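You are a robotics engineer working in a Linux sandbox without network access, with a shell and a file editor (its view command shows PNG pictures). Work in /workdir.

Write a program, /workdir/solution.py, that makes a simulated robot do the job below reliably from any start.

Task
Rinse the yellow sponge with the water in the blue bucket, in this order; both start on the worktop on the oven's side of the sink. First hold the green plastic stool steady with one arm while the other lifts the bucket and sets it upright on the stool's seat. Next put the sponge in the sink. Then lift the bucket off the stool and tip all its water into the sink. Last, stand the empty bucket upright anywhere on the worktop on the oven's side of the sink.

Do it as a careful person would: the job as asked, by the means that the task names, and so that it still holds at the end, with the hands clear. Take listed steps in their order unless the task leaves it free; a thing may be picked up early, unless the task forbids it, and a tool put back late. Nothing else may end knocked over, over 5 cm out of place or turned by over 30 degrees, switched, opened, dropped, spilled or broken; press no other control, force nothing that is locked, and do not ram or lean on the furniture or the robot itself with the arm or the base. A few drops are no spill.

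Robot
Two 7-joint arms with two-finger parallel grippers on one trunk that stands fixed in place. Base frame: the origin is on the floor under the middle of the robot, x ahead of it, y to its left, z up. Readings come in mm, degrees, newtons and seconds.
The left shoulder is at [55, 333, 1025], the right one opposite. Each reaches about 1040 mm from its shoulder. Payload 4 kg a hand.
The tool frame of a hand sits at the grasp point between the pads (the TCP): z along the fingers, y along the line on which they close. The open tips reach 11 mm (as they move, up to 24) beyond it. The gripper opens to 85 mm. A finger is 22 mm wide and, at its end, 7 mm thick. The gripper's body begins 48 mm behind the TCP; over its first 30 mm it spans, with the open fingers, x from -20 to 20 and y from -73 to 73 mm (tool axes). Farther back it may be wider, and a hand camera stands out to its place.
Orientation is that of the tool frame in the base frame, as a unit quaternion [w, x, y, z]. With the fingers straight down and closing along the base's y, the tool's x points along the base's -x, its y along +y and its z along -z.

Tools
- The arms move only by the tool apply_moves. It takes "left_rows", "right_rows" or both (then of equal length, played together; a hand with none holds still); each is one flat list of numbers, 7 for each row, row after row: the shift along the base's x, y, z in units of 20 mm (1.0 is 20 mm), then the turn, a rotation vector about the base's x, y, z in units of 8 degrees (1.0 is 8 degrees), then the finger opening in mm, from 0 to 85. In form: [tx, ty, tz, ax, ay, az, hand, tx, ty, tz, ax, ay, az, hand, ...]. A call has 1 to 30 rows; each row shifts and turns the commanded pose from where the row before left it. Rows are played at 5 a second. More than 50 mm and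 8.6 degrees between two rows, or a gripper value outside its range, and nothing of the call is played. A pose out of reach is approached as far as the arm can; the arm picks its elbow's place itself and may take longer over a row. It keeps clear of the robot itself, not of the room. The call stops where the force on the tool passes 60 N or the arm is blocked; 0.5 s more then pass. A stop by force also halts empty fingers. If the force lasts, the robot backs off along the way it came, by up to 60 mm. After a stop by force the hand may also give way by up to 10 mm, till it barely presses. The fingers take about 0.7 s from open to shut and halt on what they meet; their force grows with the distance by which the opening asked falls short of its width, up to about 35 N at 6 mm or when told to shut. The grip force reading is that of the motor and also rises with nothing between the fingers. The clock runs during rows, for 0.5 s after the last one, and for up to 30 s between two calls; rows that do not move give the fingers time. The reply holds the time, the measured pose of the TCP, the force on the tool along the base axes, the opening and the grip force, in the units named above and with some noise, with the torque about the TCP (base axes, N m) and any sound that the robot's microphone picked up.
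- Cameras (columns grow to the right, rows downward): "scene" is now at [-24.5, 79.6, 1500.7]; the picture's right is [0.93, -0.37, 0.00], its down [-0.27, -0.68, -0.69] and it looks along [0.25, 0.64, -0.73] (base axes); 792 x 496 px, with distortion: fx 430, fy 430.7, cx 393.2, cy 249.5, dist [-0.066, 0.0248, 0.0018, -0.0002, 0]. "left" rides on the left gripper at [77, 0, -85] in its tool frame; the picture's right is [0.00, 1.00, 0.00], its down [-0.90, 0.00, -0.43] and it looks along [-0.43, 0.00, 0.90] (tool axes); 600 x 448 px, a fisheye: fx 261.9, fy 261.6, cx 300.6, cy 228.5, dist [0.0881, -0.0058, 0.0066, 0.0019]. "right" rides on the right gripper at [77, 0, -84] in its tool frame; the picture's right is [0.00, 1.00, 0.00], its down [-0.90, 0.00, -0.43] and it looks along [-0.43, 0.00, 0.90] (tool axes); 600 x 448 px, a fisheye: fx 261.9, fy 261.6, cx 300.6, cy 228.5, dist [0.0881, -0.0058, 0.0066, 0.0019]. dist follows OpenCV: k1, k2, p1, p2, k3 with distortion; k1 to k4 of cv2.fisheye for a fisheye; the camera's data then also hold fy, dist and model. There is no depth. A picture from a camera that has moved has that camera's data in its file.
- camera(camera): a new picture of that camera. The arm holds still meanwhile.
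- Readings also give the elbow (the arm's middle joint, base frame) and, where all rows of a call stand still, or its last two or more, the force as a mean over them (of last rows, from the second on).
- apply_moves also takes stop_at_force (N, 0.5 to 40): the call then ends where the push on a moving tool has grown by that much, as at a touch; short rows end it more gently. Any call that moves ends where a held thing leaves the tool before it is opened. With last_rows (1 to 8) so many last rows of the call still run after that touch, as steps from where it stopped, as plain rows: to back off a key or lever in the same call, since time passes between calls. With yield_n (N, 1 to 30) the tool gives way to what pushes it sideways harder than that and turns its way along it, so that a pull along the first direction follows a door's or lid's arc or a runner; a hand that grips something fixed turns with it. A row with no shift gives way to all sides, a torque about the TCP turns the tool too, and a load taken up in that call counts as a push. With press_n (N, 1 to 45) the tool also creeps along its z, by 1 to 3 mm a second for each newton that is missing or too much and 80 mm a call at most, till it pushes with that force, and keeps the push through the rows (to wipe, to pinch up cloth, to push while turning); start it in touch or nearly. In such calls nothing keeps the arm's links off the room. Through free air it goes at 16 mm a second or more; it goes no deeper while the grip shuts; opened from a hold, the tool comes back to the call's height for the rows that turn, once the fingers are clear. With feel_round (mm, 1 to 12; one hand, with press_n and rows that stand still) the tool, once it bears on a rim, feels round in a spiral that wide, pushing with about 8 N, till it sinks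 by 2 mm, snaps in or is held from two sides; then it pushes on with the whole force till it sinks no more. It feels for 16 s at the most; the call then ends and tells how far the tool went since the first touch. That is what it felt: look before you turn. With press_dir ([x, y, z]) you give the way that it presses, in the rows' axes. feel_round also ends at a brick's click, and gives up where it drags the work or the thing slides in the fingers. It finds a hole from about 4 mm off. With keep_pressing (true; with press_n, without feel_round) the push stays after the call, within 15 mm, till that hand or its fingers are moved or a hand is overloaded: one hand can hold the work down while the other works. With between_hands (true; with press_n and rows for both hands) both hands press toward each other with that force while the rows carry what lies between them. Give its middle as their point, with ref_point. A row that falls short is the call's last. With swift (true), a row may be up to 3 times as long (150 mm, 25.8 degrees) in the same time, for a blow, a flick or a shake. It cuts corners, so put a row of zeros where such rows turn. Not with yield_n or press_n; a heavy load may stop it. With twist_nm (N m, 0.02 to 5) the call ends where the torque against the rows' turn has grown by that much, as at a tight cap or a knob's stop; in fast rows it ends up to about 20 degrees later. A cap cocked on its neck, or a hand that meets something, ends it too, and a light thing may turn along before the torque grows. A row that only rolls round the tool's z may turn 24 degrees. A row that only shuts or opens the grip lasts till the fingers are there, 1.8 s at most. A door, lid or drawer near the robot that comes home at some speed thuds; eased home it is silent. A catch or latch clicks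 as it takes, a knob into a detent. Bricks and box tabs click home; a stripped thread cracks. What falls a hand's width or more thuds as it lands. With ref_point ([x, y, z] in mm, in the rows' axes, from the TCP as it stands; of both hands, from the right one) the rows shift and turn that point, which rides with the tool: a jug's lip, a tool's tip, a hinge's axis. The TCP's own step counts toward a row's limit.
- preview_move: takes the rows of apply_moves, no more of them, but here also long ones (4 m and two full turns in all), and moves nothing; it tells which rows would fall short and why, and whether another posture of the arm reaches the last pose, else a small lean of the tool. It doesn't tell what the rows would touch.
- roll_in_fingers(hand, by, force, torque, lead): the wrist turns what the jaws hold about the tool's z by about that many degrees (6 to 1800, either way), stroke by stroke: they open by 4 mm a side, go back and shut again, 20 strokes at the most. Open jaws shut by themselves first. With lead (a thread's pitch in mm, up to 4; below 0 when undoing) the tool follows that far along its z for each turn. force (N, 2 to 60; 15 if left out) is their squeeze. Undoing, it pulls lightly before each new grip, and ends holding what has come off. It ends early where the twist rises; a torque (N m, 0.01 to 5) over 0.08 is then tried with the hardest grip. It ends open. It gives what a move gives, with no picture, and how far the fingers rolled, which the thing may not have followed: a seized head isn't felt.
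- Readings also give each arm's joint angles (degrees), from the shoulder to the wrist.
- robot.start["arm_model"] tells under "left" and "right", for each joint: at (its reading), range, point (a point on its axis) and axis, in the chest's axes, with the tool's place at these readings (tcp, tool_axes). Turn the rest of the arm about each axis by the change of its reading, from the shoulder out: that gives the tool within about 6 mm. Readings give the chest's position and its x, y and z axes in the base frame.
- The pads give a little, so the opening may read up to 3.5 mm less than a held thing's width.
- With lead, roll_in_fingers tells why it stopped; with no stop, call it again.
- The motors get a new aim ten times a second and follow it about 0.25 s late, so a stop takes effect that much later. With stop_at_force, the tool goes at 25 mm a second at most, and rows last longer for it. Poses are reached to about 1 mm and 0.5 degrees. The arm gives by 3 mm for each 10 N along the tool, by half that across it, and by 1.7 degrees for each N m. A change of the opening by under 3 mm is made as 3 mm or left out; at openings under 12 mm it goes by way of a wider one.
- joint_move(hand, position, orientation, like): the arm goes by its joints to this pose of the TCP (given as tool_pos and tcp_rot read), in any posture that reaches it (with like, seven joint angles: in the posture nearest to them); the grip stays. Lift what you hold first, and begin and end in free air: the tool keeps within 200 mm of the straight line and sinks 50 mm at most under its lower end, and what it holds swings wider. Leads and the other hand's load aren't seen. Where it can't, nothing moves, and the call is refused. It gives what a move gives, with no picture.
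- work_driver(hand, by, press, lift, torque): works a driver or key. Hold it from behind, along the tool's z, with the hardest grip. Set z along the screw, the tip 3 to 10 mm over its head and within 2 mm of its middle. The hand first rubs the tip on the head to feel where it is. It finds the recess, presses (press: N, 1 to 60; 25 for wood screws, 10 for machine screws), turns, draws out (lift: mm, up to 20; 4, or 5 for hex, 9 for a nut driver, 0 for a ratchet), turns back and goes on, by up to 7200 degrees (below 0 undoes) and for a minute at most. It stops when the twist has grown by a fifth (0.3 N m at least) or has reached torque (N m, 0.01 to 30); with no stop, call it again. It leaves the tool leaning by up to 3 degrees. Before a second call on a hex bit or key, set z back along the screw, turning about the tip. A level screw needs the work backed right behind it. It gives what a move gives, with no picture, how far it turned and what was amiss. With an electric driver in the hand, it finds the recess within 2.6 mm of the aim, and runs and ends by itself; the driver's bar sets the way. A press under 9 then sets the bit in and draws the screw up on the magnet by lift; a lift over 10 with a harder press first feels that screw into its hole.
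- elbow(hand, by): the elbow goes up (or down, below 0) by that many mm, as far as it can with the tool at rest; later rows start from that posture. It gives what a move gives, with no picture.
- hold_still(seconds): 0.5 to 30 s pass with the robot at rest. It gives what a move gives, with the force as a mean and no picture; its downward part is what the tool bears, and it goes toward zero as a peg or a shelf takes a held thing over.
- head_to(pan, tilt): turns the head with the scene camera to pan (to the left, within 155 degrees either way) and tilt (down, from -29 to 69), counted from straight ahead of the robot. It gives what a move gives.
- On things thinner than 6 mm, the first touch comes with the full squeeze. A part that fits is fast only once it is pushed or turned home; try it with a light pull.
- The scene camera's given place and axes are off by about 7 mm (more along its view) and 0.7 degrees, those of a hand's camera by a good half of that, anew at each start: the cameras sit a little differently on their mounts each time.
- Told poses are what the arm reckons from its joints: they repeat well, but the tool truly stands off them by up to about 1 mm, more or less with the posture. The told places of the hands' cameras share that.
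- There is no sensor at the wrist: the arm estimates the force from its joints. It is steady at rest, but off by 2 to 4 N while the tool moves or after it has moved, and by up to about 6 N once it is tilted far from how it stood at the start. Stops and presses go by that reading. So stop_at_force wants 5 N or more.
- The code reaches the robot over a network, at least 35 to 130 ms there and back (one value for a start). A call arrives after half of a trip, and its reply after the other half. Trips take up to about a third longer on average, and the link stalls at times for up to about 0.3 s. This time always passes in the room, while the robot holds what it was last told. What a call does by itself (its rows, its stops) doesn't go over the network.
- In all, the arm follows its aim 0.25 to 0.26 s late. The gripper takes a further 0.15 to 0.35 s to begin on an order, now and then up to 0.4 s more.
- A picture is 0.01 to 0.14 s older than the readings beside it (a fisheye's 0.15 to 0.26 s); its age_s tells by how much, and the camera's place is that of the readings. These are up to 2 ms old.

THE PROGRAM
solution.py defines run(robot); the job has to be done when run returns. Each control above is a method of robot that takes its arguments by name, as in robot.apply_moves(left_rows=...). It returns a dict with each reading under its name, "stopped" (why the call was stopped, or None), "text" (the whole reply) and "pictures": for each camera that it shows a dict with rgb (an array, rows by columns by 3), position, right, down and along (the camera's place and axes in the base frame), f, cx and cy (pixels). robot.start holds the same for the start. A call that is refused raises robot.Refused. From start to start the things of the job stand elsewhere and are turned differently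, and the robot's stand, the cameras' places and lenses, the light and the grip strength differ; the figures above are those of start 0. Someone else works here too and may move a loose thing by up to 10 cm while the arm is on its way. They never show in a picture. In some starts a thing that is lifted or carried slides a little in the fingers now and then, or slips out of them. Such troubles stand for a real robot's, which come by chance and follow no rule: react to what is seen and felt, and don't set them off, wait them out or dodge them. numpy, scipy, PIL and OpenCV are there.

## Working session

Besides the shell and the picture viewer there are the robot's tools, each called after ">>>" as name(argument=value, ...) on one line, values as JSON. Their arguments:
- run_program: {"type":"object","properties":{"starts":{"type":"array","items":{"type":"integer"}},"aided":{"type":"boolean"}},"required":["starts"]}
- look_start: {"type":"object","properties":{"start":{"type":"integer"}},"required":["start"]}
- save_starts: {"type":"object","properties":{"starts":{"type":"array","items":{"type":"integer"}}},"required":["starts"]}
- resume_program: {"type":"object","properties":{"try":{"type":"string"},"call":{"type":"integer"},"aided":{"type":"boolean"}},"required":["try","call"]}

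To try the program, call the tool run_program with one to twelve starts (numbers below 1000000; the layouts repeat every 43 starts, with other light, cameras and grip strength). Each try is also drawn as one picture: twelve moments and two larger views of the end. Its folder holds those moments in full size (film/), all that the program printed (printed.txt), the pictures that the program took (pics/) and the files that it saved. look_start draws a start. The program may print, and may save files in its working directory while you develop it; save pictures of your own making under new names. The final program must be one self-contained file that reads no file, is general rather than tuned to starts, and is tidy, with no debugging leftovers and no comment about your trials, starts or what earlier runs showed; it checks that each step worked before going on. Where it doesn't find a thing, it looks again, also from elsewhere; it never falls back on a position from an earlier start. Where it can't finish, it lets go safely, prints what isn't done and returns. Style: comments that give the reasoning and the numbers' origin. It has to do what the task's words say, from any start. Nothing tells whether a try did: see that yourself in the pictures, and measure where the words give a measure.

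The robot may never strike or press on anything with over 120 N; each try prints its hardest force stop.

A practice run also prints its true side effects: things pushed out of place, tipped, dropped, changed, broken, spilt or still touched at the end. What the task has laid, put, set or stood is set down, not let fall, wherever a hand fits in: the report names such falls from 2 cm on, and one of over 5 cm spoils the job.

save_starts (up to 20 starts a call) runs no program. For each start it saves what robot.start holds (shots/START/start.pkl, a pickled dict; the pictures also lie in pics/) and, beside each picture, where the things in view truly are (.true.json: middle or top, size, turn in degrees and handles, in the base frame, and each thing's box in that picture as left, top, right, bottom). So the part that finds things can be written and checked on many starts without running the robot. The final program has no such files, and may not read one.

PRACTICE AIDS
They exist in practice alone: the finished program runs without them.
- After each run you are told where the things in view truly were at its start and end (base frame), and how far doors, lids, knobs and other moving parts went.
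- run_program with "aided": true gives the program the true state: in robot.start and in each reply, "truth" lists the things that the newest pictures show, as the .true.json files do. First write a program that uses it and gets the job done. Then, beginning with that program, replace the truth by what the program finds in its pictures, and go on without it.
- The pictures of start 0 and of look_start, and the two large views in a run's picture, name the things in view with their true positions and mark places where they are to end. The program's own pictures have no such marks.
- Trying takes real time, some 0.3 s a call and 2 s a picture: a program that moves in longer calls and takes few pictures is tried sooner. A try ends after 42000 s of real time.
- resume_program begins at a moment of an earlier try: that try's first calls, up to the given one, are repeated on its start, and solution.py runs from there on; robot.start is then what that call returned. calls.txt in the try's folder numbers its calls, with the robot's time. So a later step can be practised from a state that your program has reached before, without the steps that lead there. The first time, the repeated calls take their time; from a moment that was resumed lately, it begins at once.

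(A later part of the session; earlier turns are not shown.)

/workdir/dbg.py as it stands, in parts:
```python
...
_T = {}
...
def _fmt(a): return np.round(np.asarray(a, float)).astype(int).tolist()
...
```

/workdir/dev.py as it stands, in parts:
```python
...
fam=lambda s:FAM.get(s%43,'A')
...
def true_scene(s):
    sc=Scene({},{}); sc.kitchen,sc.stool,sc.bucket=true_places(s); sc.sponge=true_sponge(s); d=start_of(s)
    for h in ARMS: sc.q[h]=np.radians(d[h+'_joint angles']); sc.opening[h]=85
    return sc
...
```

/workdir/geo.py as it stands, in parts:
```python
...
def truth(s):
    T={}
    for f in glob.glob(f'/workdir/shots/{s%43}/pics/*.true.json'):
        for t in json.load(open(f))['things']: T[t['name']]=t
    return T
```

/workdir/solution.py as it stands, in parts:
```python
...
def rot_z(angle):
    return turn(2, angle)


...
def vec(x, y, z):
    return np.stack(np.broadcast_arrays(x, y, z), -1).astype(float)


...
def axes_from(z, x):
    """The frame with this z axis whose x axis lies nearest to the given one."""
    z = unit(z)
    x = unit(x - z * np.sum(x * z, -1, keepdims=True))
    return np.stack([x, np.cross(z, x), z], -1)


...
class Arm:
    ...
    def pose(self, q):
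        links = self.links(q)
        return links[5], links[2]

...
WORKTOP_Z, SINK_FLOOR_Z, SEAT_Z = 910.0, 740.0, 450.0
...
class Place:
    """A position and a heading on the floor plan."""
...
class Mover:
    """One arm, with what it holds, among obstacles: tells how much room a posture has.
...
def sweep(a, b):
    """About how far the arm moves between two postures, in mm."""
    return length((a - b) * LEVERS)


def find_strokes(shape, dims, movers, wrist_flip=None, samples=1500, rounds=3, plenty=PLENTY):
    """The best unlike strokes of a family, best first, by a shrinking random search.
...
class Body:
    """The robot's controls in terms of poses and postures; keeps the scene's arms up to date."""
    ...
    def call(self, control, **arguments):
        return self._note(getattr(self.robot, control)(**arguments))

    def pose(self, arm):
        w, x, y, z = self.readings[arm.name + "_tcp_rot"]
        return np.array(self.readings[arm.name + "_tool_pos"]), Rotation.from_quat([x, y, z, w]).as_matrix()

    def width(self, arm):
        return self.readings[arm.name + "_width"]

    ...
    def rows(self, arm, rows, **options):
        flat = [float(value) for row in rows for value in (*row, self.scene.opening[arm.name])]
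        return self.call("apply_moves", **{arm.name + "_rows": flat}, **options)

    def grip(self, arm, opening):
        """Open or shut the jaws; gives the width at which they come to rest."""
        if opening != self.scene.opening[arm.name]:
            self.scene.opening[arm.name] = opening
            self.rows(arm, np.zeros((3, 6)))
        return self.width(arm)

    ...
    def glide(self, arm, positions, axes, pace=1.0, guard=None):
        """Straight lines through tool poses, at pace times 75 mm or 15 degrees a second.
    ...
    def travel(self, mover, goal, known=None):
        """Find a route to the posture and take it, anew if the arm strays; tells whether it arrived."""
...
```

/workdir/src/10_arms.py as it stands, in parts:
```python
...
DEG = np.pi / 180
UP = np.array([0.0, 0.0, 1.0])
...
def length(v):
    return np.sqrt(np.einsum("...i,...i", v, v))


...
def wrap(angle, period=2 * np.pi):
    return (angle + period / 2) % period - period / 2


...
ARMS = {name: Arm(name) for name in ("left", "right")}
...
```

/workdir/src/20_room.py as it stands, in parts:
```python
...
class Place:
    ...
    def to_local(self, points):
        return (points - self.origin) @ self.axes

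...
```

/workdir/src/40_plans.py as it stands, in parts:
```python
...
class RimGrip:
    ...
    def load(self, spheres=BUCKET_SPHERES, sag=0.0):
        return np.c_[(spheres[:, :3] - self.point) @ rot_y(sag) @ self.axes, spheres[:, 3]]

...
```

```bash
cd /workdir && cat t2.py && cat > t22.py <<'E'
from dev import *
for s in range(43):
    sc=true_scene(s); K=sc.kitchen
    sp=sc.sponge
    loc=lambda p:K.to_local(p)[:2]
    print(s,fam(s),'robot',loc(np.zeros(3)),'yaw %d'%(-K.yaw/DEG),'sponge',sp and (loc(sp.origin),round(wrap(sp.yaw-K.yaw,np.pi)/DEG),[round(length((sp.origin+910*UP-a.shoulder))) for a in ARMS.values()]),'bucket',loc(sc.bucket.origin),[round(length((sc.bucket.origin+1150*UP-a.shoulder))) for a in ARMS.values()],'stool',sc.stool.origin[:2],round(wrap(sc.stool.yaw,np.pi/2)/DEG))
E
export OMP_NUM_THREADS=1; python3 t22.py
```

```text
from dev import *
import sys
for s in map(int,sys.argv[1:]):
    sc=true_scene(s); t=time.time()
    H=stool_holds(sc)
    if not H: print(s,fam(s),'NO HOLD %.0fs'%(time.time()-t)); continue
    h=H[0]; c=h.chain; a,b=c.strokes; g=c.grip
    P=g.standing(b.p[1],b.R[1]); P=Place(*P.origin[:2],sc.bucket.yaw+P.yaw-g.standing(a.p[1],a.R[1]).yaw)
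    print(s,fam(s),h.arm.name,'press' if h.pressing else 'leg','%d room %d | lean %d rooms %d %d sc %d %d off %d %.0fs'%(h.score,h.stroke.room,g.cost/6/DEG,a.room,b.room,a.score,b.score,P.gap(sc.stool),time.time()-t),end=' | '); t=time.time()
    sc.bucket,sc.bucket_z=P,SEAT_Z; aim=sc.kitchen.origin
    for c in pour_chains(sc)[:4]:
        r=carry_routes(sc.with_arm(other_arm(c.arm),None),c)
        if r: aim=stream_point(c.grip,c.strokes[1]); print(c.arm.name,'%d lean %d'%(c.score,c.grip.cost/6/DEG),[round(k.room) for k in c.strokes],[round(k.score) for k in c.strokes],'%.0fs'%(time.time()-t),sc.kitchen.to_local(aim)[:2],end=' | '); break
    else: print('NO POUR',end=' | ')
    if sc.sponge:
        t=time.time(); C=sponge_chains(sc,aim)
        if C: c=C[0]; print(c.arm.name,'sponge %d grip %d'%(c.score,SPONGE_GRIPS.index(c.grip)),[round(k.room) for k in c.strokes],'miss %d'%length((c.strokes[1].p[-1]-aim)[:2]),end=' ')
        if not C or C[0].score<5:
            D=sponge_drags(sc); print('DRAG',D and (D[0].arm.name,round(D[0].stroke.room),round(D[0].score),sc.kitchen.to_local(D[0].stroke.p[2])[:2]),end=' ')
        print('%.0fs'%(time.time()-t),end='')
    print(flush=True)
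0 A robot [-622. -793.] yaw 0 sponge None bucket [-475. -165.] [335, 970] stool [555. 163.] -11
1 B robot [ 178. -543.] yaw 90 sponge (array([-456.,  253.]), -32, [805, 1218]) bucket [-446.  -85.] [510, 1041] stool [ 14. 598.] 12
2 C robot [-622. -743.] yaw 90 sponge (array([-348.,  134.]), -83, [1022, 827]) bucket [-448. -164.] [734, 556] stool [ 140. -613.] -5
3 A robot [-672. -793.] yaw 0 sponge (array([-562.,  170.]), 23, [645, 1299]) bucket [-464.  -46.] [460, 1094] stool [579. 255.] -9
4 C robot [-622. -843.] yaw 90 sponge (array([-452.,  120.]), 21, [1039, 924]) bucket [-472. -130.] [820, 689] stool [ 263. -449.] -25
5 B robot [ 228. -593.] yaw 90 sponge (array([-376.,  244.]), -57, [832, 1220]) bucket [-468.  -75.] [599, 1131] stool [125. 613.] 5
6 A robot [-672. -843.] yaw 0 sponge (array([-603.,  166.]), 40, [689, 1344]) bucket [-446. -167.] [404, 1027] stool [434. 242.] -26
7 A robot [-772. -793.] yaw 0 sponge (array([-575.,  241.]), 22, [726, 1376]) bucket [-398. -201.] [428, 982] stool [494.  69.] -17
8 B robot [ 278. -543.] yaw 90 sponge (array([-579.,  222.]), 5, [888, 1385]) bucket [-494.  -15.] [656, 1204] stool [ 34. 665.] -12
9 D robot [-472. -793.] yaw 45 sponge (array([-465.,  123.]), -47, [680, 1145]) bucket [-521. -175.] [392, 881] stool [ 414. -240.] -13
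10 D robot [-472. -793.] yaw 45 sponge None bucket [-395. -172.] [455, 846] stool [479. -85.] -32
11 A robot [-822. -843.] yaw 0 sponge (array([-516.,  113.]), 72, [682, 1314]) bucket [-419. -183.] [492, 1055] stool [492. 181.] -6
12 A robot [-672. -793.] yaw 0 sponge (array([-376.,  174.]), 62, [689, 1323]) bucket [-506.  -82.] [415, 1054] stool [392. 209.] 26
13 B robot [ 328. -593.] yaw 90 sponge (array([-566.,  180.]), 89, [916, 1421]) bucket [-484. -164.] [620, 1207] stool [  5. 676.] -30
14 A robot [-772. -793.] yaw 0 sponge None bucket [-430. -193.] [410, 980] stool [482. 108.] 38
15 B robot [ 328. -693.] yaw 90 sponge (array([-395.,   98.]), 53, [838, 1287]) bucket [-393. -150.] [634, 1163] stool [-10. 630.] -37
16 D robot [-472. -793.] yaw 45 sponge (array([-334.,   71.]), 63, [684, 1070]) bucket [-466. -216.] [382, 824] stool [ 418. -204.] -22
17 A robot [-672. -793.] yaw 0 sponge None bucket [-478.  -98.] [408, 1041] stool [434. 167.] 32
18 D robot [-472. -793.] yaw 45 sponge (array([-600.,  218.]), -30, [747, 1273]) bucket [-501.  -91.] [473, 952] stool [ 397. -169.] -21
19 A robot [-672. -793.] yaw 0 sponge (array([-489.,  232.]), -10, [715, 1365]) bucket [-416. -133.] [404, 1017] stool [490. 162.] 13
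20 D robot [-572. -793.] yaw 45 sponge (array([-577.,  167.]), 56, [718, 1190]) bucket [-432. -108.] [541, 895] stool [ 467. -308.] 25
21 B robot [ 128. -593.] yaw 90 sponge (array([-621.,  213.]), 21, [863, 1317]) bucket [-503.  -13.] [614, 1100] stool [  6. 578.] -14
22 A robot [-622. -843.] yaw 0 sponge None bucket [-387. -163.] [411, 1033] stool [427. 292.] 9
23 D robot [-472. -793.] yaw 45 sponge (array([-617.,  158.]), -17, [687, 1223]) bucket [-420. -147.] [461, 876] stool [ 392. -181.] -29
24 D robot [-572. -793.] yaw 45 sponge (array([-499.,  211.]), 74, [783, 1217]) bucket [-524.  -19.] [566, 999] stool [ 441. -120.] -4
25 A robot [-672. -793.] yaw 0 sponge None bucket [-459. -184.] [342, 960] stool [513.  29.] 13
26 A robot [-622. -793.] yaw 0 sponge (array([-496.,  209.]), 11, [685, 1339]) bucket [-429. -178.] [339, 962] stool [484. 124.] -30
27 B robot [ 228. -593.] yaw 90 sponge (array([-436.,  172.]), -70, [789, 1224]) bucket [-487.  -78.] [609, 1147] stool [ 70. 570.] -42
28 C robot [-372. -893.] yaw 90 sponge (array([-329.,  114.]), -84, [1024, 996]) bucket [-577. -154.] [702, 873] stool [ 316. -356.] -40
29 E robot [ 128. -893.] yaw -180 sponge (array([-400.,  -44.]), 53, [1274, 708]) bucket [-613. -168.] [1262, 797] stool [ 480. -177.] -39
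30 C robot [-622. -743.] yaw 90 sponge (array([-649.,  232.]), -34, [971, 989]) bucket [-489.  -85.] [767, 642] stool [ 228. -527.] -22
31 B robot [ 178. -643.] yaw 90 sponge (array([-456.,  236.]), -69, [881, 1270]) bucket [-438. -194.] [499, 1030] stool [ -4. 621.] -37
32 A robot [-622. -793.] yaw 0 sponge None bucket [-384.  -56.] [462, 1089] stool [558. 320.] -1
33 A robot [-722. -843.] yaw 0 sponge None bucket [-485.  -69.] [494, 1125] stool [526. 131.] -31
34 A robot [-672. -793.] yaw 0 sponge None bucket [-400. -151.] [397, 1003] stool [565.  38.] 4
35 D robot [-522. -843.] yaw 45 sponge None bucket [-428.  -62.] [594, 997] stool [ 465. -143.] -7
36 A robot [-622. -793.] yaw 0 sponge None bucket [-451.  -87.] [412, 1049] stool [605. 257.] 30
37 B robot [ 178. -543.] yaw 90 sponge (array([-573.,  182.]), 21, [795, 1274]) bucket [-405.  -94.] [481, 1000] stool [ 35. 604.] 18
38 D robot [-472. -793.] yaw 45 sponge (array([-616.,  151.]), 3, [680, 1215]) bucket [-419.  -57.] [536, 962] stool [ 468. -195.] 6
39 A robot [-672. -843.] yaw 0 sponge None bucket [-464.  -85.] [470, 1105] stool [397. 177.] 32
40 A robot [-672. -793.] yaw 0 sponge None bucket [-388. -123.] [426, 1032] stool [509. 295.] -20
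41 C robot [-672. -793.] yaw 90 sponge (array([-411.,  127.]), -41, [1050, 870]) bucket [-418. -169.] [821, 583] stool [ 277. -419.] -3
42 D robot [-572. -793.] yaw 45 sponge (array([-494.,  262.]), -6, [832, 1267]) bucket [-498. -171.] [453, 846] stool [494. -62.] -42
```

```bash
cd /workdir && ls runs | tail -20; ls runs/016_start7 runs/016_start7/pics | head -80; python3 - <<'E'
import json
for t in json.load(open('/workdir/shots/7/pics/000_scene.true.json')): print(t)
E
```

```text
005_start1
006_start12
007_start12
008_start32
009_start32
009_start40
010_start36
011_start36
012_start3
013_start26
013_start6
014_start3
014_start9
015_start9
016_start1
016_start15
016_start2
016_start21
016_start29
016_start7
runs/016_start7:
calls.txt
film
film.png
pics
printed.txt
solution.py

runs/016_start7/pics:
000_left.json
000_left.png
000_right.json
000_right.png
000_scene.json
000_scene.png
004_left.json
004_left.png
016_left.json
016_left.png
023_right.json
023_right.png
034_left.json
034_left.png
067_left.json
067_left.png
070_scene.json
070_scene.png
075_left.json
075_left.png
081_left.json
081_left.png
092_left.json
092_left.png
097_left.json
097_left.png
108_left.json
108_left.png
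111_scene.json
111_scene.png
114_scene.json
114_scene.png
117_scene.json
117_scene.png
120_scene.json
120_scene.png
123_scene.json
123_scene.png
126_scene.json
126_scene.png
129_left.json
129_left.png
137_right.json
137_right.png
141_right.json
141_right.png
144_scene.json
144_scene.png
147_scene.json
147_scene.png
150_scene.json
150_scene.png
153_left.json
153_left.png
156_scene.json
156_scene.png
159_left.json
159_left.png
162_scene.json
162_scene.png
165_scene.json
165_scene.png
168_scene.json
168_scene.png
171_right.json
171_right.png
176_left.json
176_left.png
180_left.json
180_left.png
183_scene.json
time_s
things
```

```bash
cd /workdir && grep -n -i -A22 "PLAN drag" runs/016_start7/printed.txt | cut -c1-220 | head -70; python3 mont.py 2>&1 | tail -3; cat mont.py
```

```text
43:   PLAN drag 1s ('left', 40, [-11, -130, 0])
44- 142.5 #58  grip 0 F [0.6, 0.1, 0.4] w 0.0 q [-57, 30, 34, 68, -18, 58, 28] | b [495, 77, 582] y-114 t0 st [487, 68] 166 sp [197, 1034, 926]
45-   #61 recheck sponge [201, 1035] y22 err [4, 1] seen 304 stray 0.00 firm 34
46- 152.5 #62  reach 0  free off [0, 0, 0] F [-1.8, 1.0, -1.2] w 0.0 q [-74, 50, 0, 39, 14, 78, 133] | b [495, 77, 582] y-114 t0 st [487, 68] 166 sp [197, 1034, 926]
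47- 154.9 #63  reach 1 14 free off [0, 0, 1] F [-2.1, 0.3, 2.2] w 0.0 q [-73, 50, 0, 45, 14, 72, 130] | b [495, 77, 582] y-114 t0 st [487, 68] 166 sp [197, 1034, 926]
48- 155.8 #64  reach 1 6 free off [0, 1, -6] F [-0.4, 1.0, 5.8] w 0.0 q [-73, 51, 0, 46, 14, 70, 130] | b [495, 77, 582] y-114 t0 st [487, 68] 166 sp [198, 1034, 926]
49- 161.7 #65  reach 2 20 free off [0, 0, -8] F [-2.1, 1.9, 0.1] w 0.0 q [-70, 32, 0, 83, 17, 54, 122] | b [495, 77, 582] y-114 t0 st [487, 68] 166 sp [209, 1031, 926]
50- 163.3 #66  reach 3  free off [-1, 1, 1] F [-1.7, -0.2, -3.2] w 0.0 q [-71, 29, 0, 75, 16, 65, 126] | b [495, 77, 582] y-114 t0 st [487, 68] 166 sp [209, 1031, 926]
51-   #70 sight sponge hand True [207, 1035] y-16 err [-2, 4] 910.0 seen 303 stray 0.00 firm 51
52-   kitchen [775, 801] 359.8 ('err', [3, 8])
53- 173.0 #70 measured sponge [207, 1035] y-16 err [-2, 4] | b [495, 77, 582] y-114 t0 st [487, 68] 166 sp [209, 1031, 926]
54- 173.0 #70 == drag_sponge | b [495, 77, 582] y-114 t0 st [487, 68] 166 sp [209, 1031, 926]
55-   PLAN sponge 2s left sc -1 rooms [19, 40] scores [3, 26] grip 6
56:   PLAN drag 1s ('left', 40, [6, -130, 0])
57- 178.2 #71  grip 0 F [-1.8, 1.6, -0.3] w 0.0 q [-75, 38, 11, 42, -7, 85, 14] | b [495, 77, 582] y-114 t0 st [487, 68] 166 sp [209, 1031, 926]
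58-   #74 recheck sponge [212, 1032] y-15 err [3, 1] seen 238 stray 0.00 firm 31
59- 186.8 #75  reach 0  free off [-1, 0, 0] F [-1.8, 1.3, 0.5] w 0.0 q [-71, 56, -2, 24, 14, 90, 127] | b [495, 77, 582] y-114 t0 st [487, 68] 166 sp [209, 1031, 926]
60- 189.2 #76  reach 1 14 free off [0, 0, 1] F [-0.4, 0.7, 2.3] w 0.0 q [-71, 55, -2, 35, 15, 81, 124] | b [495, 77, 582] y-114 t0 st [487, 68] 166 sp [209, 1031, 926]
61- 190.3 #77  reach 1 6 free off [0, 0, -6] F [-1.3, 0.5, 5.9] w 0.0 q [-71, 55, -2, 36, 15, 80, 124] | b [495, 77, 582] y-114 t0 st [487, 68] 166 sp [210, 1030, 926]
62- 196.2 #78  reach 2 20 free off [-1, 0, -9] F [-1.4, 2.3, 0.2] w 0.0 q [-66, 36, -2, 74, 17, 62, 114] | b [495, 77, 582] y-114 t0 st [487, 68] 166 sp [203, 968, 943]
63- 197.8 #79  reach 3  free off [0, 0, 0] F [-0.6, 1.7, -0.2] w 0.0 q [-66, 34, -2, 66, 16, 73, 116] | b [495, 77, 582] y-114 t0 st [487, 68] 166 sp [203, 968, 943]
64-   #83 sight sponge hand False None 910.0 None
65-   #86 sight sponge head False None 910.0 None
66-   #89 sight sponge head False None 910.0 None
67-   #92 sight sponge head False None 910.0 None
68-   #95 sight sponge head False None 910.0 None
69-   #98 sight sponge head False None 910.0 None
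70-   #101 sight sponge head False None 910.0 None
71-   #104 sight sponge hand True [198, 988] y21 err [-5, 20] 910.0 seen 156 stray 0.00 firm 20
72-   kitchen [775, 800] 359.9 ('err', [3, 7])
73-   #111 sight sponge hand True [196, 982] y14 err [-7, 14] 910.0 seen 183 stray 0.00 firm 17
74-   kitchen [775, 801] 360.0 ('err', [3, 8])
75-   #114 sight sponge hand False None 910.0 None
76-   #117 sight sponge head False None 910.0 None
77-   #120 sight sponge head False None 910.0 None
78-   #123 sight sponge head False None 910.0 None
--
92:   PLAN drag 1s ('left', 40, [1, -130, 0])
93- 299.3 #145  grip 0 F [-0.1, 0.0, 0.9] w 0.0 q [-75, 42, 2, 32, 1, 94, -20] | b [495, 77, 582] y-114 t0 st [487, 68] 166 sp [203, 968, 943]
94-   #148 recheck sponge [206, 953] y20 err [3, -15] seen 151 stray 0.11 firm 24
95-Hitch: the sponge does not show where it was.
96- 305.8 #149 == let_go | b [495, 77, 582] y-114 t0 st [487, 68] 166 sp [203, 968, 943]
97-   #152 sight sponge hand False None 910.0 None
98-   #155 sight sponge head False None 910.0 None
99-   #158 sight sponge head False None 910.0 None
100-   #161 sight sponge head False None 910.0 None
101-   #166 sight sponge hand False None 910.0 None
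102-   #169 sight sponge head False None 910.0 None
103-   #172 sight sponge head False None 910.0 None
104-   #175 sight sponge head False None 910.0 None
105-   #178 sight sponge hand True [190, 989] y22 err [-13, 21] 910.0 seen 173 stray 0.00 firm 22
106-   kitchen [773, 800] 360.1 ('err', [1, 7])
107-   #181 sight sponge head False None 910.0 None
108-   #184 sight sponge head False None 910.0 None
109-   #187 sight sponge head False None 910.0 None
110-   #190 sight sponge hand False None 910.0 None
111-   #193 sight sponge head True [213, 1013] y61 err [10, 45] 910.0 seen 194 stray 0.00 firm 21
112-Hitch: the sponge was not found.
113- 356.6 #193 == let_go | b [495, 77, 582] y-114 t0 sp [203, 968, 943]
114-   #196 sight sponge hand False None 910.0 None
--
144:   PLAN drag 1s ('left', 40, [-9, -130, 0])
145- 476.1 #272  grip 0 F [1.0, 0.5, -0.3] w 0.0 q [-81, 36, -27, 50, 31, 85, -57] | b [495, 77, 582] y-114 t0 st [487, 68] 166 sp [203, 968, 943]
146-   #281 recheck sponge [201, 978] y37 err [-2, 10] seen 75 stray 0.16 firm 12
147- 497.4 #282  reach 1 14 free off [-1, 0, 6] F [-2.1, 2.0, 8.5] w 0.0 q [-84, 55, -26, 36, -154, -91, -88] | b [495, 77, 582] y-114 t0 st [487, 68] 166 sp [202, 967, 938]
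148- 498.6 #283  reach 1 6 free off [-1, 2, -5] F [-3.7, 4.2, 12.2] w 0.0 q [-84, 55, -26, 38, -154, -89, -88] | b [495, 77, 582] y-114 t0 st [487, 68] 166 sp [202, 967, 935]
149- 504.4 #284  reach 2 20 free off [2, -2, -9] F [-1.2, 1.4, 7.0] w 0.0 q [-91, 36, -29, 77, -157, -72, -97] | b [495, 77, 582] y-114 t0 st [487, 68] 166 sp [204, 864, 943]
150- 506.0 #285  reach 3  free off [1, -1, -4] F [-0.6, 0.4, -1.7] w 0.0 q [-90, 34, -29, 69, -159, -82, -94] | b [495, 77, 582] y-114 t0 st [487, 68] 166 sp [221, 922, 926]
151-   #289 sight sponge hand True [220, 926] y-25 err [-1, 4] 910.0 seen 261 stray 0.00 firm 45
152-   kitchen [772, 799] 360.2 ('err', [0, 6])
    montage(sys.argv[4:],sys.argv[1],int(sys.argv[2]),float(sys.argv[3]))
                         ~~~~~~~~^^^
IndexError: list index out of range
import sys, cv2, numpy as np
def montage(files,out,cols=3,scale=1.0,labels=None):
    ims=[]
    for i,f in enumerate(files):
        im=cv2.imread(f) if isinstance(f,str) else f
        if scale!=1: im=cv2.resize(im,None,fx=scale,fy=scale,interpolation=cv2.INTER_AREA if scale<1 else cv2.INTER_CUBIC)
        im=im.copy()
        cv2.putText(im,labels[i] if labels else (f[-40:] if isinstance(f,str) else str(i)),(5,15),0,0.5,(0,255,255),1)
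        ims.append(im)
    h=max(i.shape[0] for i in ims); w=max(i.shape[1] for i in ims)
    rows=(len(ims)+cols-1)//cols
    M=np.zeros((rows*h,cols*w,3),np.uint8)
    for k,im in enumerate(ims):
        M[k//cols*h:k//cols*h+im.shape[0],k%cols*w:k%cols*w+im.shape[1]]=im
    cv2.imwrite(out,M)
if __name__=='__main__':
    montage(sys.argv[4:],sys.argv[1],int(sys.argv[2]),float(sys.argv[3]))
```

```bash
cd /workdir && P=runs/016_start7/pics; python3 mont.py v/a.png 3 0.9 $P/075_left.png $P/081_left.png $P/092_left.png $P/097_left.png $P/108_left.png $P/129_left.png; python3 - <<'E'
from geo import truth
for k,t in truth(7).items(): print(k,{a:b for a,b in t.items() if a not in('name','box')})
E
```

```text
plastic stool {'centre': [494.0, 69.0, 225.0], 'size': [356.0, 356.0, 450.0], 'yaw': 163.0, 'tilt': 0, 'foot_top_z': [0.0, 450.0]}
bucket {'centre': [374.0, 592.0, 1042.0], 'size': [280.0, 276.0, 265.0], 'yaw': 179.0, 'tilt': 0, 'foot_top_z': [910.0, 1175.0]}
green stool seat {'top': [494.0, 69.0, 450.0], 'size': [240.0, 240.0], 'yaw': 163.0}
sponge {'centre': [197.0, 1034.0, 926.0], 'corners': [[167.0, 989.0, 913.0], [250.0, 1023.0, 913.0], [228.0, 1079.0, 913.0], [145.0, 1045.0, 927.0]], 'top_z': 942.0}
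sink bowl {'centre': [772.0, 794.0, 752.0], 'size': [468.0, 381.0, 316.0], 'yaw': 0.0, 'tilt': 0, 'foot_top_z': [594.0, 910.0]}
left baking unit worktop {'top': [144.0, 788.0, 910.0], 'size': [659.0, 596.0], 'yaw': 0.0}
bucket handle {'centre': [377.0, 725.0, 1148.0], 'handles': [[378.0, 738.0, 1147.0]], 'moves': 'turns', 'axis': [-1.0, 0.02, 0.0], 'pivot': [374.0, 592.0, 1155.0], 'now': 93.0, 'shut_open': [93.0, -93.0]}
```

View /workdir/v/a.png

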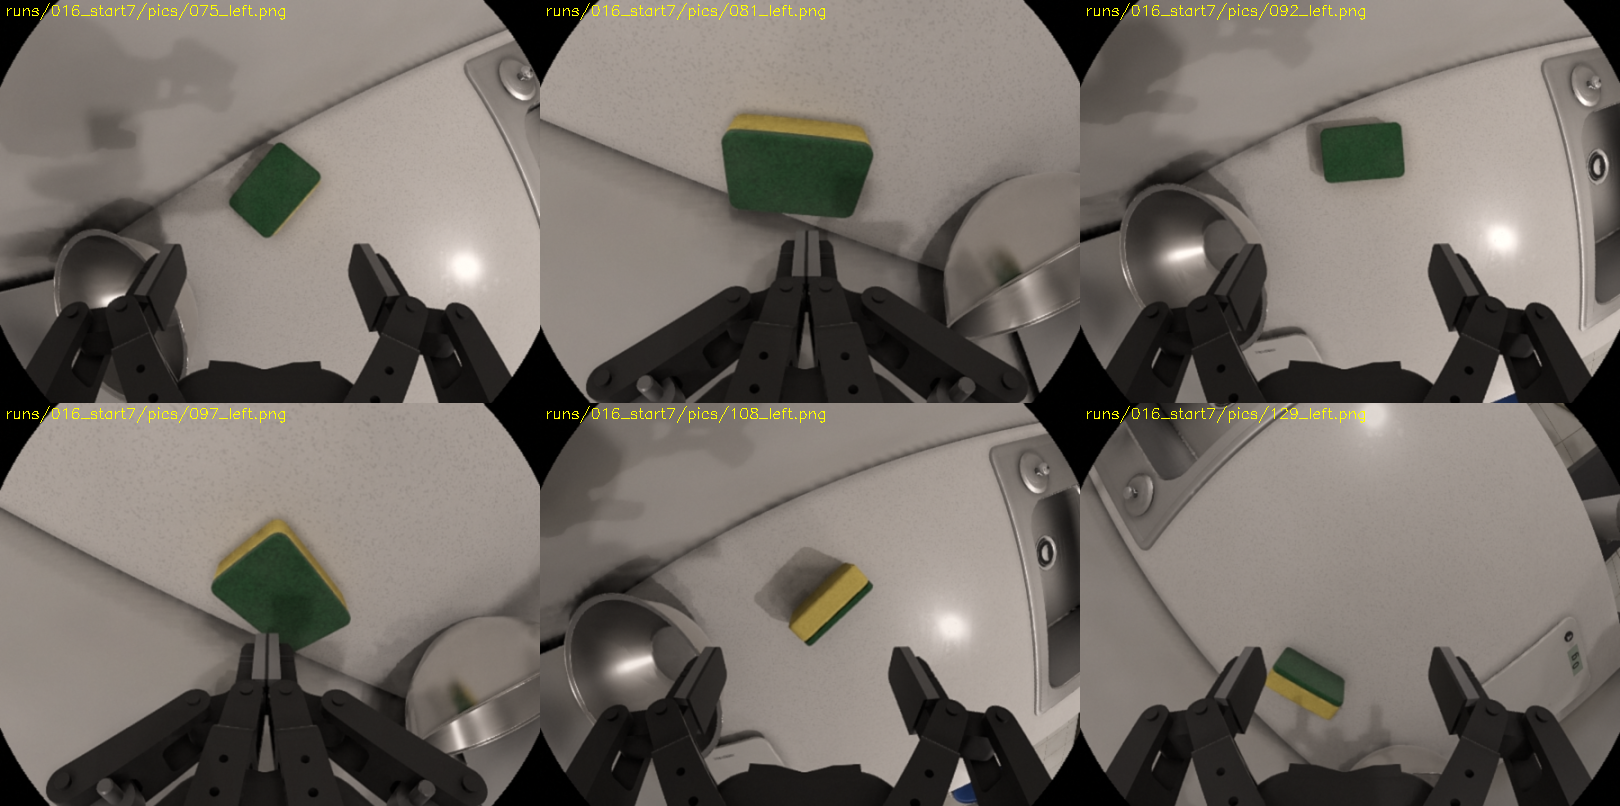

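```bash
cd /workdir && sed -n 50,66p runs/016_start7/calls.txt | cut -c1-150; sed -n 36,43p runs/016_start7/printed.txt | cut -c1-200
cat > xbase.py <<'E'

def xsetup(robot, K, stool, bucket, bz=SEAT_Z):
    body = Body(robot); body.call("hold_still", seconds=0.5)
    sc = body.scene; sc.kitchen, sc.stool, sc.bucket, sc.bucket_z = K, stool, bucket, bz
    for a in ARMS.values(): sc.opening[a.name] = 85 if body.width(a) > 80 else body.width(a)
    return body, sc
def sponge_now(body, cam=None):
    if cam: body.call("camera", camera=cam)
    t = _T["sponge"]; c = np.array(t["corners"]); e = max([c[1] - c[0], c[2] - c[1]], key=lambda v: v[:2] @ v[:2])
    return Place(*t["centre"][:2], np.arctan2(e[1], e[0]))
def slog(body, arm, tag):
    body.call("hold_still", seconds=0.5); r = body.readings; t = _T["sponge"]
    print(tag, "tcp", _fmt(body.pose(arm)[0]), "F", r[arm.name + "_ft_force"], "w", r[arm.name + "_width"], "g", r[arm.name + "_grasp_force"], "sp", t["centre"], "yaw %d" % (wrap(sponge_now(body).yaw, np.pi) / DEG), "top", t["top_z"], _fmt(t["corners"]))
def goto(body, arm, p, R, **kw):
    m = Mover(body.scene, arm, body.scene.opening[arm.name], near={"counter": 22, "kitchen": 10})
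    S = find_strokes(lambda x: (np.broadcast_to(p, (len(x), 1, 3)), np.broadcast_to(R, (len(x), 1, 3, 3)), 0.0), 0, [m])
    S = sorted(S, key=lambda s: 0.01 * sweep(s.q[0], body.scene.q[arm.name]) - s.score)
    print("goto room", S[0].room); assert body.travel(m, S[0].q[0])
E
cat > x1.py <<'E'

def run(robot):
    body, sc = xsetup(robot, Place(772, 793, 0), Place(487, 68, 166 * DEG), Place(495, 77))
    arm = ARMS["left"]; sp = sponge_now(body, "left"); slog(body, arm, "start")
    # lengthwise press-over
    yaw = wrap(sp.yaw, np.pi); lean = 25 * DEG
    z = rot_z(yaw) @ vec(0, np.sin(lean), -np.cos(lean)); R = axes_from(z, UP)
    tip = sp.origin + (WORKTOP_Z + 32 + 11 * np.sin(lean)) * UP
    p = tip - 11 * z
    goto(body, arm, p + 50 * UP, R)
    body.glide(arm, [p], [R]); slog(body, arm, "touch")
    for k in range(1, 6):
        body.glide(arm, [p - 5 * k * UP], [R], pace=0.3); slog(body, arm, "down %d" % (5 * k))
    body.call("camera", camera="left")
    body.grip(arm, 66); slog(body, arm, "shut"); body.call("camera", camera="left")
    body.glide(arm, [p + 20 * UP], [R], pace=0.5); slog(body, arm, "up"); body.call("camera", camera="left")
    body.glide(arm, [p - 23 * UP], [R], pace=0.5); body.grip(arm, 85); slog(body, arm, "open")
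    body.glide(arm, [p + 40 * UP], [R], pace=0.5); slog(body, arm, "away"); body.call("camera", camera="left")
E
cat src/*.py dbg.py xbase.py x1.py > solution.py
```

```text
50 119.9 s camera
51 121.3 s head_to
52 122.5 s hold_still
53 122.6 s camera
54 125.4 s joint_move
55 130.2 s joint_move
56 131.3 s hold_still
57 131.4 s camera
58 142.5 s apply_moves
59 149.4 s joint_move
60 150.5 s hold_still
61 150.6 s camera
62 152.5 s apply_moves
63 154.9 s apply_moves
64 155.8 s apply_moves
65 161.7 s apply_moves
66 163.3 s apply_moves
 119.8 #50 measured bucket [495, 75] y245 err [0, -2] 0 | b [495, 77, 582] y-114 t0 st [487, 68] 166
   #53 sight sponge head True [206, 1062] y32 err [9, 28] 910.0 seen 198 stray 0.00 firm 13
   #57 sight sponge hand True [195, 1038] y22 err [-2, 4] 910.0 seen 246 stray 0.00 firm 40
   kitchen [776, 801] 359.9 ('err', [4, 8])
 131.3 #57 measured sponge [195, 1038] y22 err [-2, 4] | b [495, 77, 582] y-114 t0 st [487, 68] 166 sp [197, 1034, 926]
   PLAN pour 7s left sc 24 rooms [40, 40, 40] scores [39, 33, 40] grip 4
   PLAN sponge 1s []
   PLAN drag 1s ('left', 40, [-11, -130, 0])
```

>>> resume_program(try="016_start7", call=57, aided=true)

```text
start 7: the program ran to its end; ended at 167 s after 29 calls; force stops 0; side effects: sponge is still touched; picture: runs/017_start7/film.png
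truly, at the start (base frame, mm): plastic stool middle [494.0, 69.0, 225.0], turned 163.0 degrees; bucket middle [374.0, 592.0, 1042.0], turned 179.0 degrees; green stool seat top [494.0, 69.0, 450.0], turned 163.0 degrees; sponge middle [197.0, 1034.0, 926.0]; sink bowl middle [772.0, 794.0, 752.0], turned 0.0 degrees; left baking unit worktop top [144.0, 788.0, 910.0], turned 0.0 degrees; bucket handle middle [377.0, 725.0, 1148.0], turned to 93.0 degrees (shut 93.0, open -93.0)
truly, at the end (base frame, mm): plastic stool middle [487.0, 68.0, 225.0], turned 166.0 degrees; bucket middle [495.0, 77.0, 582.0], turned -24.0 degrees; sponge middle [206.0, 1036.0, 937.0]; sink bowl inside top [772.0, 793.0, 740.0], turned 0.0 degrees; sink bowl middle [772.0, 794.0, 752.0], turned 0.0 degrees; left baking unit worktop top [144.0, 788.0, 910.0], turned 0.0 degrees; steel mixing bowl middle [-30.0, 976.0, 965.0], turned 180.0 degrees; top baking unit drawer middle [106.0, 725.0, 787.0], slid to 0.0 (shut 0.0, open 475.0); plug middle [583.0, 1022.0, 926.0], turned 0.0 degrees; kitchen scale middle [-50.0, 706.0, 919.0], turned 0.0 degrees
truly, parts that move: bucket handle turns from 93 (shut) to -93 (open) degrees: 93 at the start, 93 to 93 on the way, 93 at the end; right baking unit sink cupboard door turns from 0 (shut) to 94 (open) degrees: 0 at the start, 0 to 0 on the way, 0 at the end; left baking unit sink cupboard door turns from 0 (shut) to 94 (open) degrees: 0 at the start, 0 to 0 on the way, 0 at the end; top baking unit drawer slides from 0 (shut) to 475 (open) mm: 0 at the start, 0 to 0 on the way, 0 at the end; kitchen scale tare button slides from 0 (shut) to 2 (open) mm: -0 at the start, -0 to -0 on the way, -0 at the end; second baking unit drawer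 slides from 0 (shut) to 475 (open) mm: 0 at the start, 0 to 0 on the way, 0 at the end
start tcp [198, 976, 1093] F [0.7, 0.1, 0.4] w 85.2 g 0.0 sp [197.0, 1034.0, 926.0] yaw 22 top 942.0 [[167, 989, 913], [250, 1023, 913], [228, 1079, 913], [145, 1045, 927]]
goto room 18.03802490234375
touch tcp [198, 1030, 957] F [0.1, 1.1, 1.3] w 85.2 g 0.0 sp [197.0, 1034.0, 926.0] yaw 22 top 942.0 [[167, 989, 913], [250, 1023, 913], [228, 1079, 939], [145, 1045, 927]]
down 5 tcp [199, 1029, 952] F [-2.1, 1.0, 1.4] w 85.2 g 0.1 sp [198.0, 1034.0, 926.0] yaw 22 top 942.0 [[167, 989, 938], [251, 1023, 938], [228, 1079, 913], [145, 1045, 913]]
down 10 tcp [199, 1030, 948] F [-2.2, 0.6, 4.1] w 85.2 g 0.1 sp [198.0, 1034.0, 926.0] yaw 22 top 942.0 [[167, 989, 937], [251, 1023, 937], [228, 1079, 913], [145, 1045, 913]]
down 15 tcp [199, 1030, 944] F [-1.8, -0.4, 6.6] w 85.5 g 0.1 sp [198.0, 1034.0, 925.0] yaw 22 top 942.0 [[168, 989, 925], [251, 1023, 926], [228, 1078, 927], [145, 1045, 926]]
down 20 tcp [199, 1030, 939] F [-1.1, 1.0, 9.5] w 85.5 g 0.4 sp [198.0, 1034.0, 925.0] yaw 22 top 943.0 [[168, 989, 924], [251, 1023, 925], [228, 1078, 926], [145, 1045, 926]]
down 25 tcp [198, 1031, 935] F [-1.9, -0.1, 13.0] w 85.5 g 0.4 sp [198.0, 1034.0, 924.0] yaw 22 top 942.0 [[168, 989, 923], [251, 1023, 924], [228, 1079, 925], [145, 1045, 925]]
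shut tcp [200, 1031, 940] F [-0.5, -1.1, 17.4] w 68.4 g 10.2 sp [198.0, 1035.0, 924.0] yaw 22 top 943.0 [[170, 990, 912], [249, 1023, 912], [227, 1079, 925], [146, 1047, 912]]
up tcp [198, 1028, 962] F [-1.1, 1.2, -1.3] w 65.7 g 1.4 sp [198.0, 1034.0, 927.0] yaw 22 top 943.0 [[168, 989, 915], [251, 1024, 915], [228, 1079, 914], [145, 1044, 915]]
open tcp [197, 1031, 950] F [-2.6, 0.4, 2.8] w 85.2 g 1.8 sp [198.0, 1034.0, 926.0] yaw 21 top 942.0 [[168, 990, 926], [251, 1023, 928], [229, 1079, 939], [146, 1046, 913]]
away tcp [200, 1028, 980] F [-1.7, 1.4, -1.1] w 84.9 g 0.1 sp [206.0, 1036.0, 937.0] yaw 16 top 964.0 [[171, 994, 938], [260, 1021, 937], [242, 1078, 936], [153, 1051, 937]]
```

```bash
cd /workdir && P=runs/017_start7/pics; ls $P | tail -12; python3 mont.py v/a.png 2 1.2 $(ls $P/*left.png | tail -4)
```

```text
076_left.json
076_left.png
079_left.json
079_left.png
096_left.json
096_left.png
099_left.json
099_left.png
103_left.json
103_left.png
110_left.json
110_left.png
```

View /workdir/v/a.png

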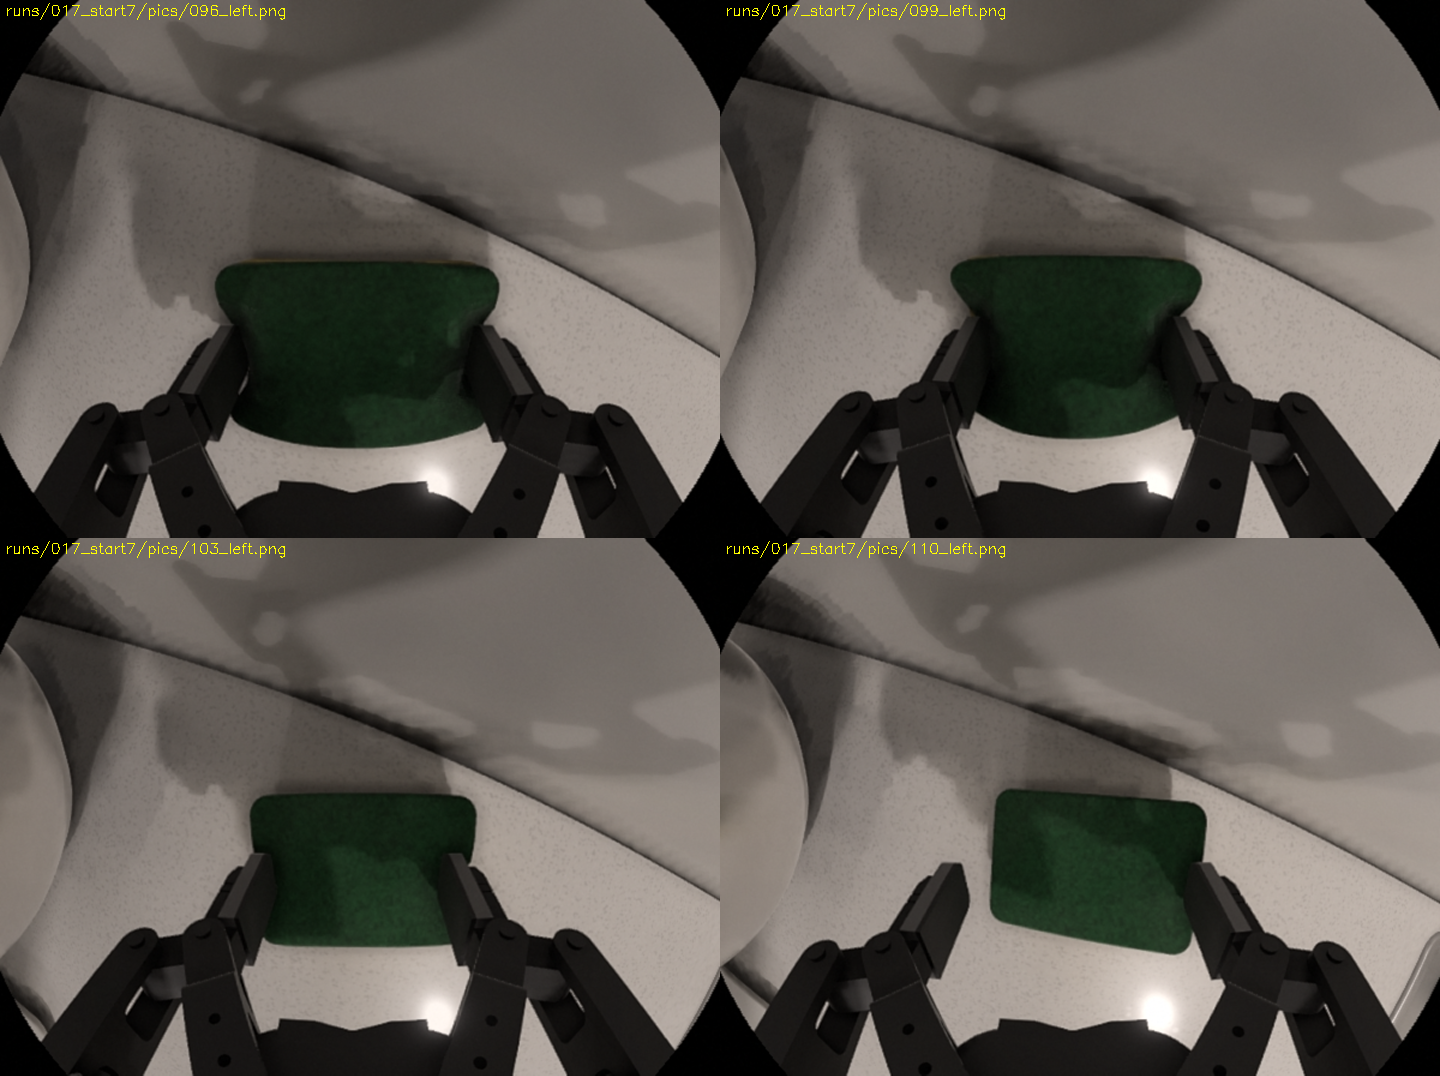

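```bash
cd /workdir && cat > x2.py <<'E'

def run(robot):
    body, sc = xsetup(robot, Place(772, 793, 0), Place(487, 68, 166 * DEG), Place(495, 77))
    arm = ARMS["left"]
    for trial, (opening, dent, back, move) in enumerate([(40, 9, 12, -70), (40, 9, -12, 60), (0, 11, 12, -70), (0, 11, -12, 60)]):
        sp = sponge_now(body, "left"); slog(body, arm, "== start %d" % trial)
        yaw = wrap(sp.yaw, np.pi); lean = 30 * DEG; side = rot_z(yaw) @ vec(0, 1, 0)
        body.grip(arm, opening)
        z = rot_z(yaw) @ vec(0, np.sin(lean), -np.cos(lean)); R = axes_from(z, UP)
        tip = sp.origin + (WORKTOP_Z + 32 + 11 * np.sin(lean)) * UP + (back + 11 * np.cos(lean)) * side
        p = tip - (11 + 13 * (1 - (opening / 85) ** 2)) * z
        if trial == 0: goto(body, arm, p + 50 * UP, R)
        else: body.glide(arm, [p + 50 * UP], [R])
        body.glide(arm, [p], [R]); slog(body, arm, "touch want %s" % _fmt(p))
        body.glide(arm, [p - dent * UP], [R], pace=0.3); slog(body, arm, "down")
        for k in range(1, 5):
            body.rows(arm, [[*(move * side / 4 / 3 / 20), 0, 0, 0]] * 3); slog(body, arm, "drag %d" % k)
        body.call("camera", camera="left")
        body.rows(arm, [[0, 0, 0.5, 0, 0, 0]] * 5); slog(body, arm, "up")
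E
cat src/*.py dbg.py xbase.py x2.py > solution.py
```

```text
(no output)
```

>>> resume_program(try="016_start7", call=57, aided=true)

```text
start 7: the program ran to its end; ended at 217 s after 75 calls; force stops 0; side effects: none; picture: runs/018_start7/film.png
truly, at the start (base frame, mm): plastic stool middle [494.0, 69.0, 225.0], turned 163.0 degrees; bucket middle [374.0, 592.0, 1042.0], turned 179.0 degrees; green stool seat top [494.0, 69.0, 450.0], turned 163.0 degrees; sponge middle [197.0, 1034.0, 926.0]; sink bowl middle [772.0, 794.0, 752.0], turned 0.0 degrees; left baking unit worktop top [144.0, 788.0, 910.0], turned 0.0 degrees; bucket handle middle [377.0, 725.0, 1148.0], turned to 93.0 degrees (shut 93.0, open -93.0)
truly, at the end (base frame, mm): plastic stool middle [487.0, 68.0, 225.0], turned 166.0 degrees; bucket middle [495.0, 77.0, 582.0], turned -24.0 degrees; sponge middle [208.0, 1014.0, 926.0]; sink bowl inside top [772.0, 793.0, 740.0], turned 0.0 degrees; sink bowl middle [772.0, 794.0, 752.0], turned 0.0 degrees; left baking unit worktop top [144.0, 788.0, 910.0], turned 0.0 degrees; steel mixing bowl middle [-30.0, 976.0, 965.0], turned 180.0 degrees; top baking unit drawer middle [106.0, 725.0, 787.0], slid to 0.0 (shut 0.0, open 475.0); plug middle [583.0, 1022.0, 926.0], turned 0.0 degrees; kitchen scale middle [-50.0, 706.0, 919.0], turned 0.0 degrees; kitchen scale tare button middle [5.0, 620.0, 929.0], slid to -0.0 (shut 0.0, open 2.0)
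truly, parts that move: bucket handle turns from 93 (shut) to -93 (open) degrees: 93 at the start, 93 to 93 on the way, 93 at the end; top baking unit drawer slides from 0 (shut) to 475 (open) mm: 0 at the start, 0 to 0 on the way, 0 at the end; kitchen scale tare button slides from 0 (shut) to 2 (open) mm: -0 at the start, -0 to -0 on the way, -0 at the end; second baking unit drawer slides from 0 (shut) to 475 (open) mm: 0 at the start, 0 to 0 on the way, 0 at the end
, 981, 913], [254, 1013, 913], [232, 1069, 913], [149, 1036, 939]]
down tcp [198, 1035, 960] F [-1.6, 0.9, 4.6] w 0.0 g 21.4 sp [201.0, 1025.0, 926.0] yaw 21 top 943.0 [[170, 980, 914], [254, 1013, 914], [232, 1069, 927], [148, 1036, 913]]
drag 1 tcp [203, 1019, 959] F [-2.2, 3.4, 3.9] w 0.0 g 21.2 sp [206.0, 1013.0, 926.0] yaw 21 top 943.0 [[174, 969, 913], [258, 1002, 929], [236, 1058, 914], [152, 1025, 915]]
drag 2 tcp [210, 1003, 959] F [-2.2, 3.6, 2.8] w 0.0 g 20.8 sp [212.0, 997.0, 926.0] yaw 21 top 943.0 [[181, 953, 927], [265, 986, 929], [243, 1042, 915], [159, 1009, 915]]
drag 3 tcp [216, 987, 959] F [-1.4, 3.9, 2.6] w 0.0 g 21.0 sp [219.0, 981.0, 926.0] yaw 21 top 943.0 [[188, 937, 927], [271, 970, 929], [249, 1026, 915], [165, 993, 915]]
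drag 4 tcp [223, 971, 959] F [-2.2, 4.0, 3.7] w 0.0 g 20.7 sp [225.0, 965.0, 926.0] yaw 20 top 943.0 [[194, 921, 927], [278, 953, 939], [256, 1010, 915], [172, 977, 915]]
up tcp [224, 969, 1007] F [-0.9, 2.1, -0.3] w 0.0 g 22.2 sp [227.0, 961.0, 926.0] yaw 21 top 942.0 [[196, 916, 913], [280, 949, 913], [258, 1005, 913], [174, 972, 913]]
== start 3 tcp [224, 969, 1007] F [-0.9, 2.1, -0.3] w 0.0 g 22.7 sp [227.0, 961.0, 926.0] yaw 21 top 942.0 [[196, 916, 913], [280, 949, 913], [258, 1005, 913], [174, 972, 913]]
touch want [232, 948, 968] tcp [232, 948, 968] F [-0.8, 1.8, -0.2] w 0.0 g 21.4 sp [227.0, 961.0, 926.0] yaw 20 top 942.0 [[196, 917, 913], [280, 949, 913], [258, 1005, 939], [174, 972, 913]]
down tcp [232, 948, 959] F [-1.2, 1.5, 4.6] w 0.0 g 21.3 sp [227.0, 960.0, 926.0] yaw 21 top 943.0 [[196, 916, 913], [280, 949, 913], [258, 1005, 914], [174, 972, 914]]
drag 1 tcp [229, 961, 959] F [-0.3, -1.5, 3.9] w 0.0 g 21.1 sp [225.0, 970.0, 926.0] yaw 21 top 943.0 [[194, 925, 915], [278, 958, 915], [255, 1014, 939], [172, 981, 927]]
drag 2 tcp [223, 974, 959] F [0.1, -1.3, 2.7] w 0.0 g 20.6 sp [220.0, 983.0, 926.0] yaw 21 top 943.0 [[189, 938, 915], [273, 971, 915], [251, 1028, 927], [167, 995, 939]]
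drag 3 tcp [218, 988, 959] F [-0.4, -1.9, 3.7] w 0.0 g 21.4 sp [214.0, 997.0, 926.0] yaw 21 top 944.0 [[183, 952, 916], [268, 985, 915], [245, 1042, 939], [162, 1009, 927]]
drag 4 tcp [212, 1002, 959] F [0.4, -2.6, 4.8] w 0.0 g 20.8 sp [209.0, 1011.0, 926.0] yaw 21 top 943.0 [[178, 966, 915], [263, 999, 915], [240, 1056, 939], [157, 1023, 939]]
up tcp [211, 1003, 1007] F [-0.9, 2.1, -0.7] w 0.0 g 22.6 sp [208.0, 1014.0, 926.0] yaw 21 top 942.0 [[178, 970, 913], [261, 1003, 913], [238, 1059, 913], [155, 1025, 927]]
```

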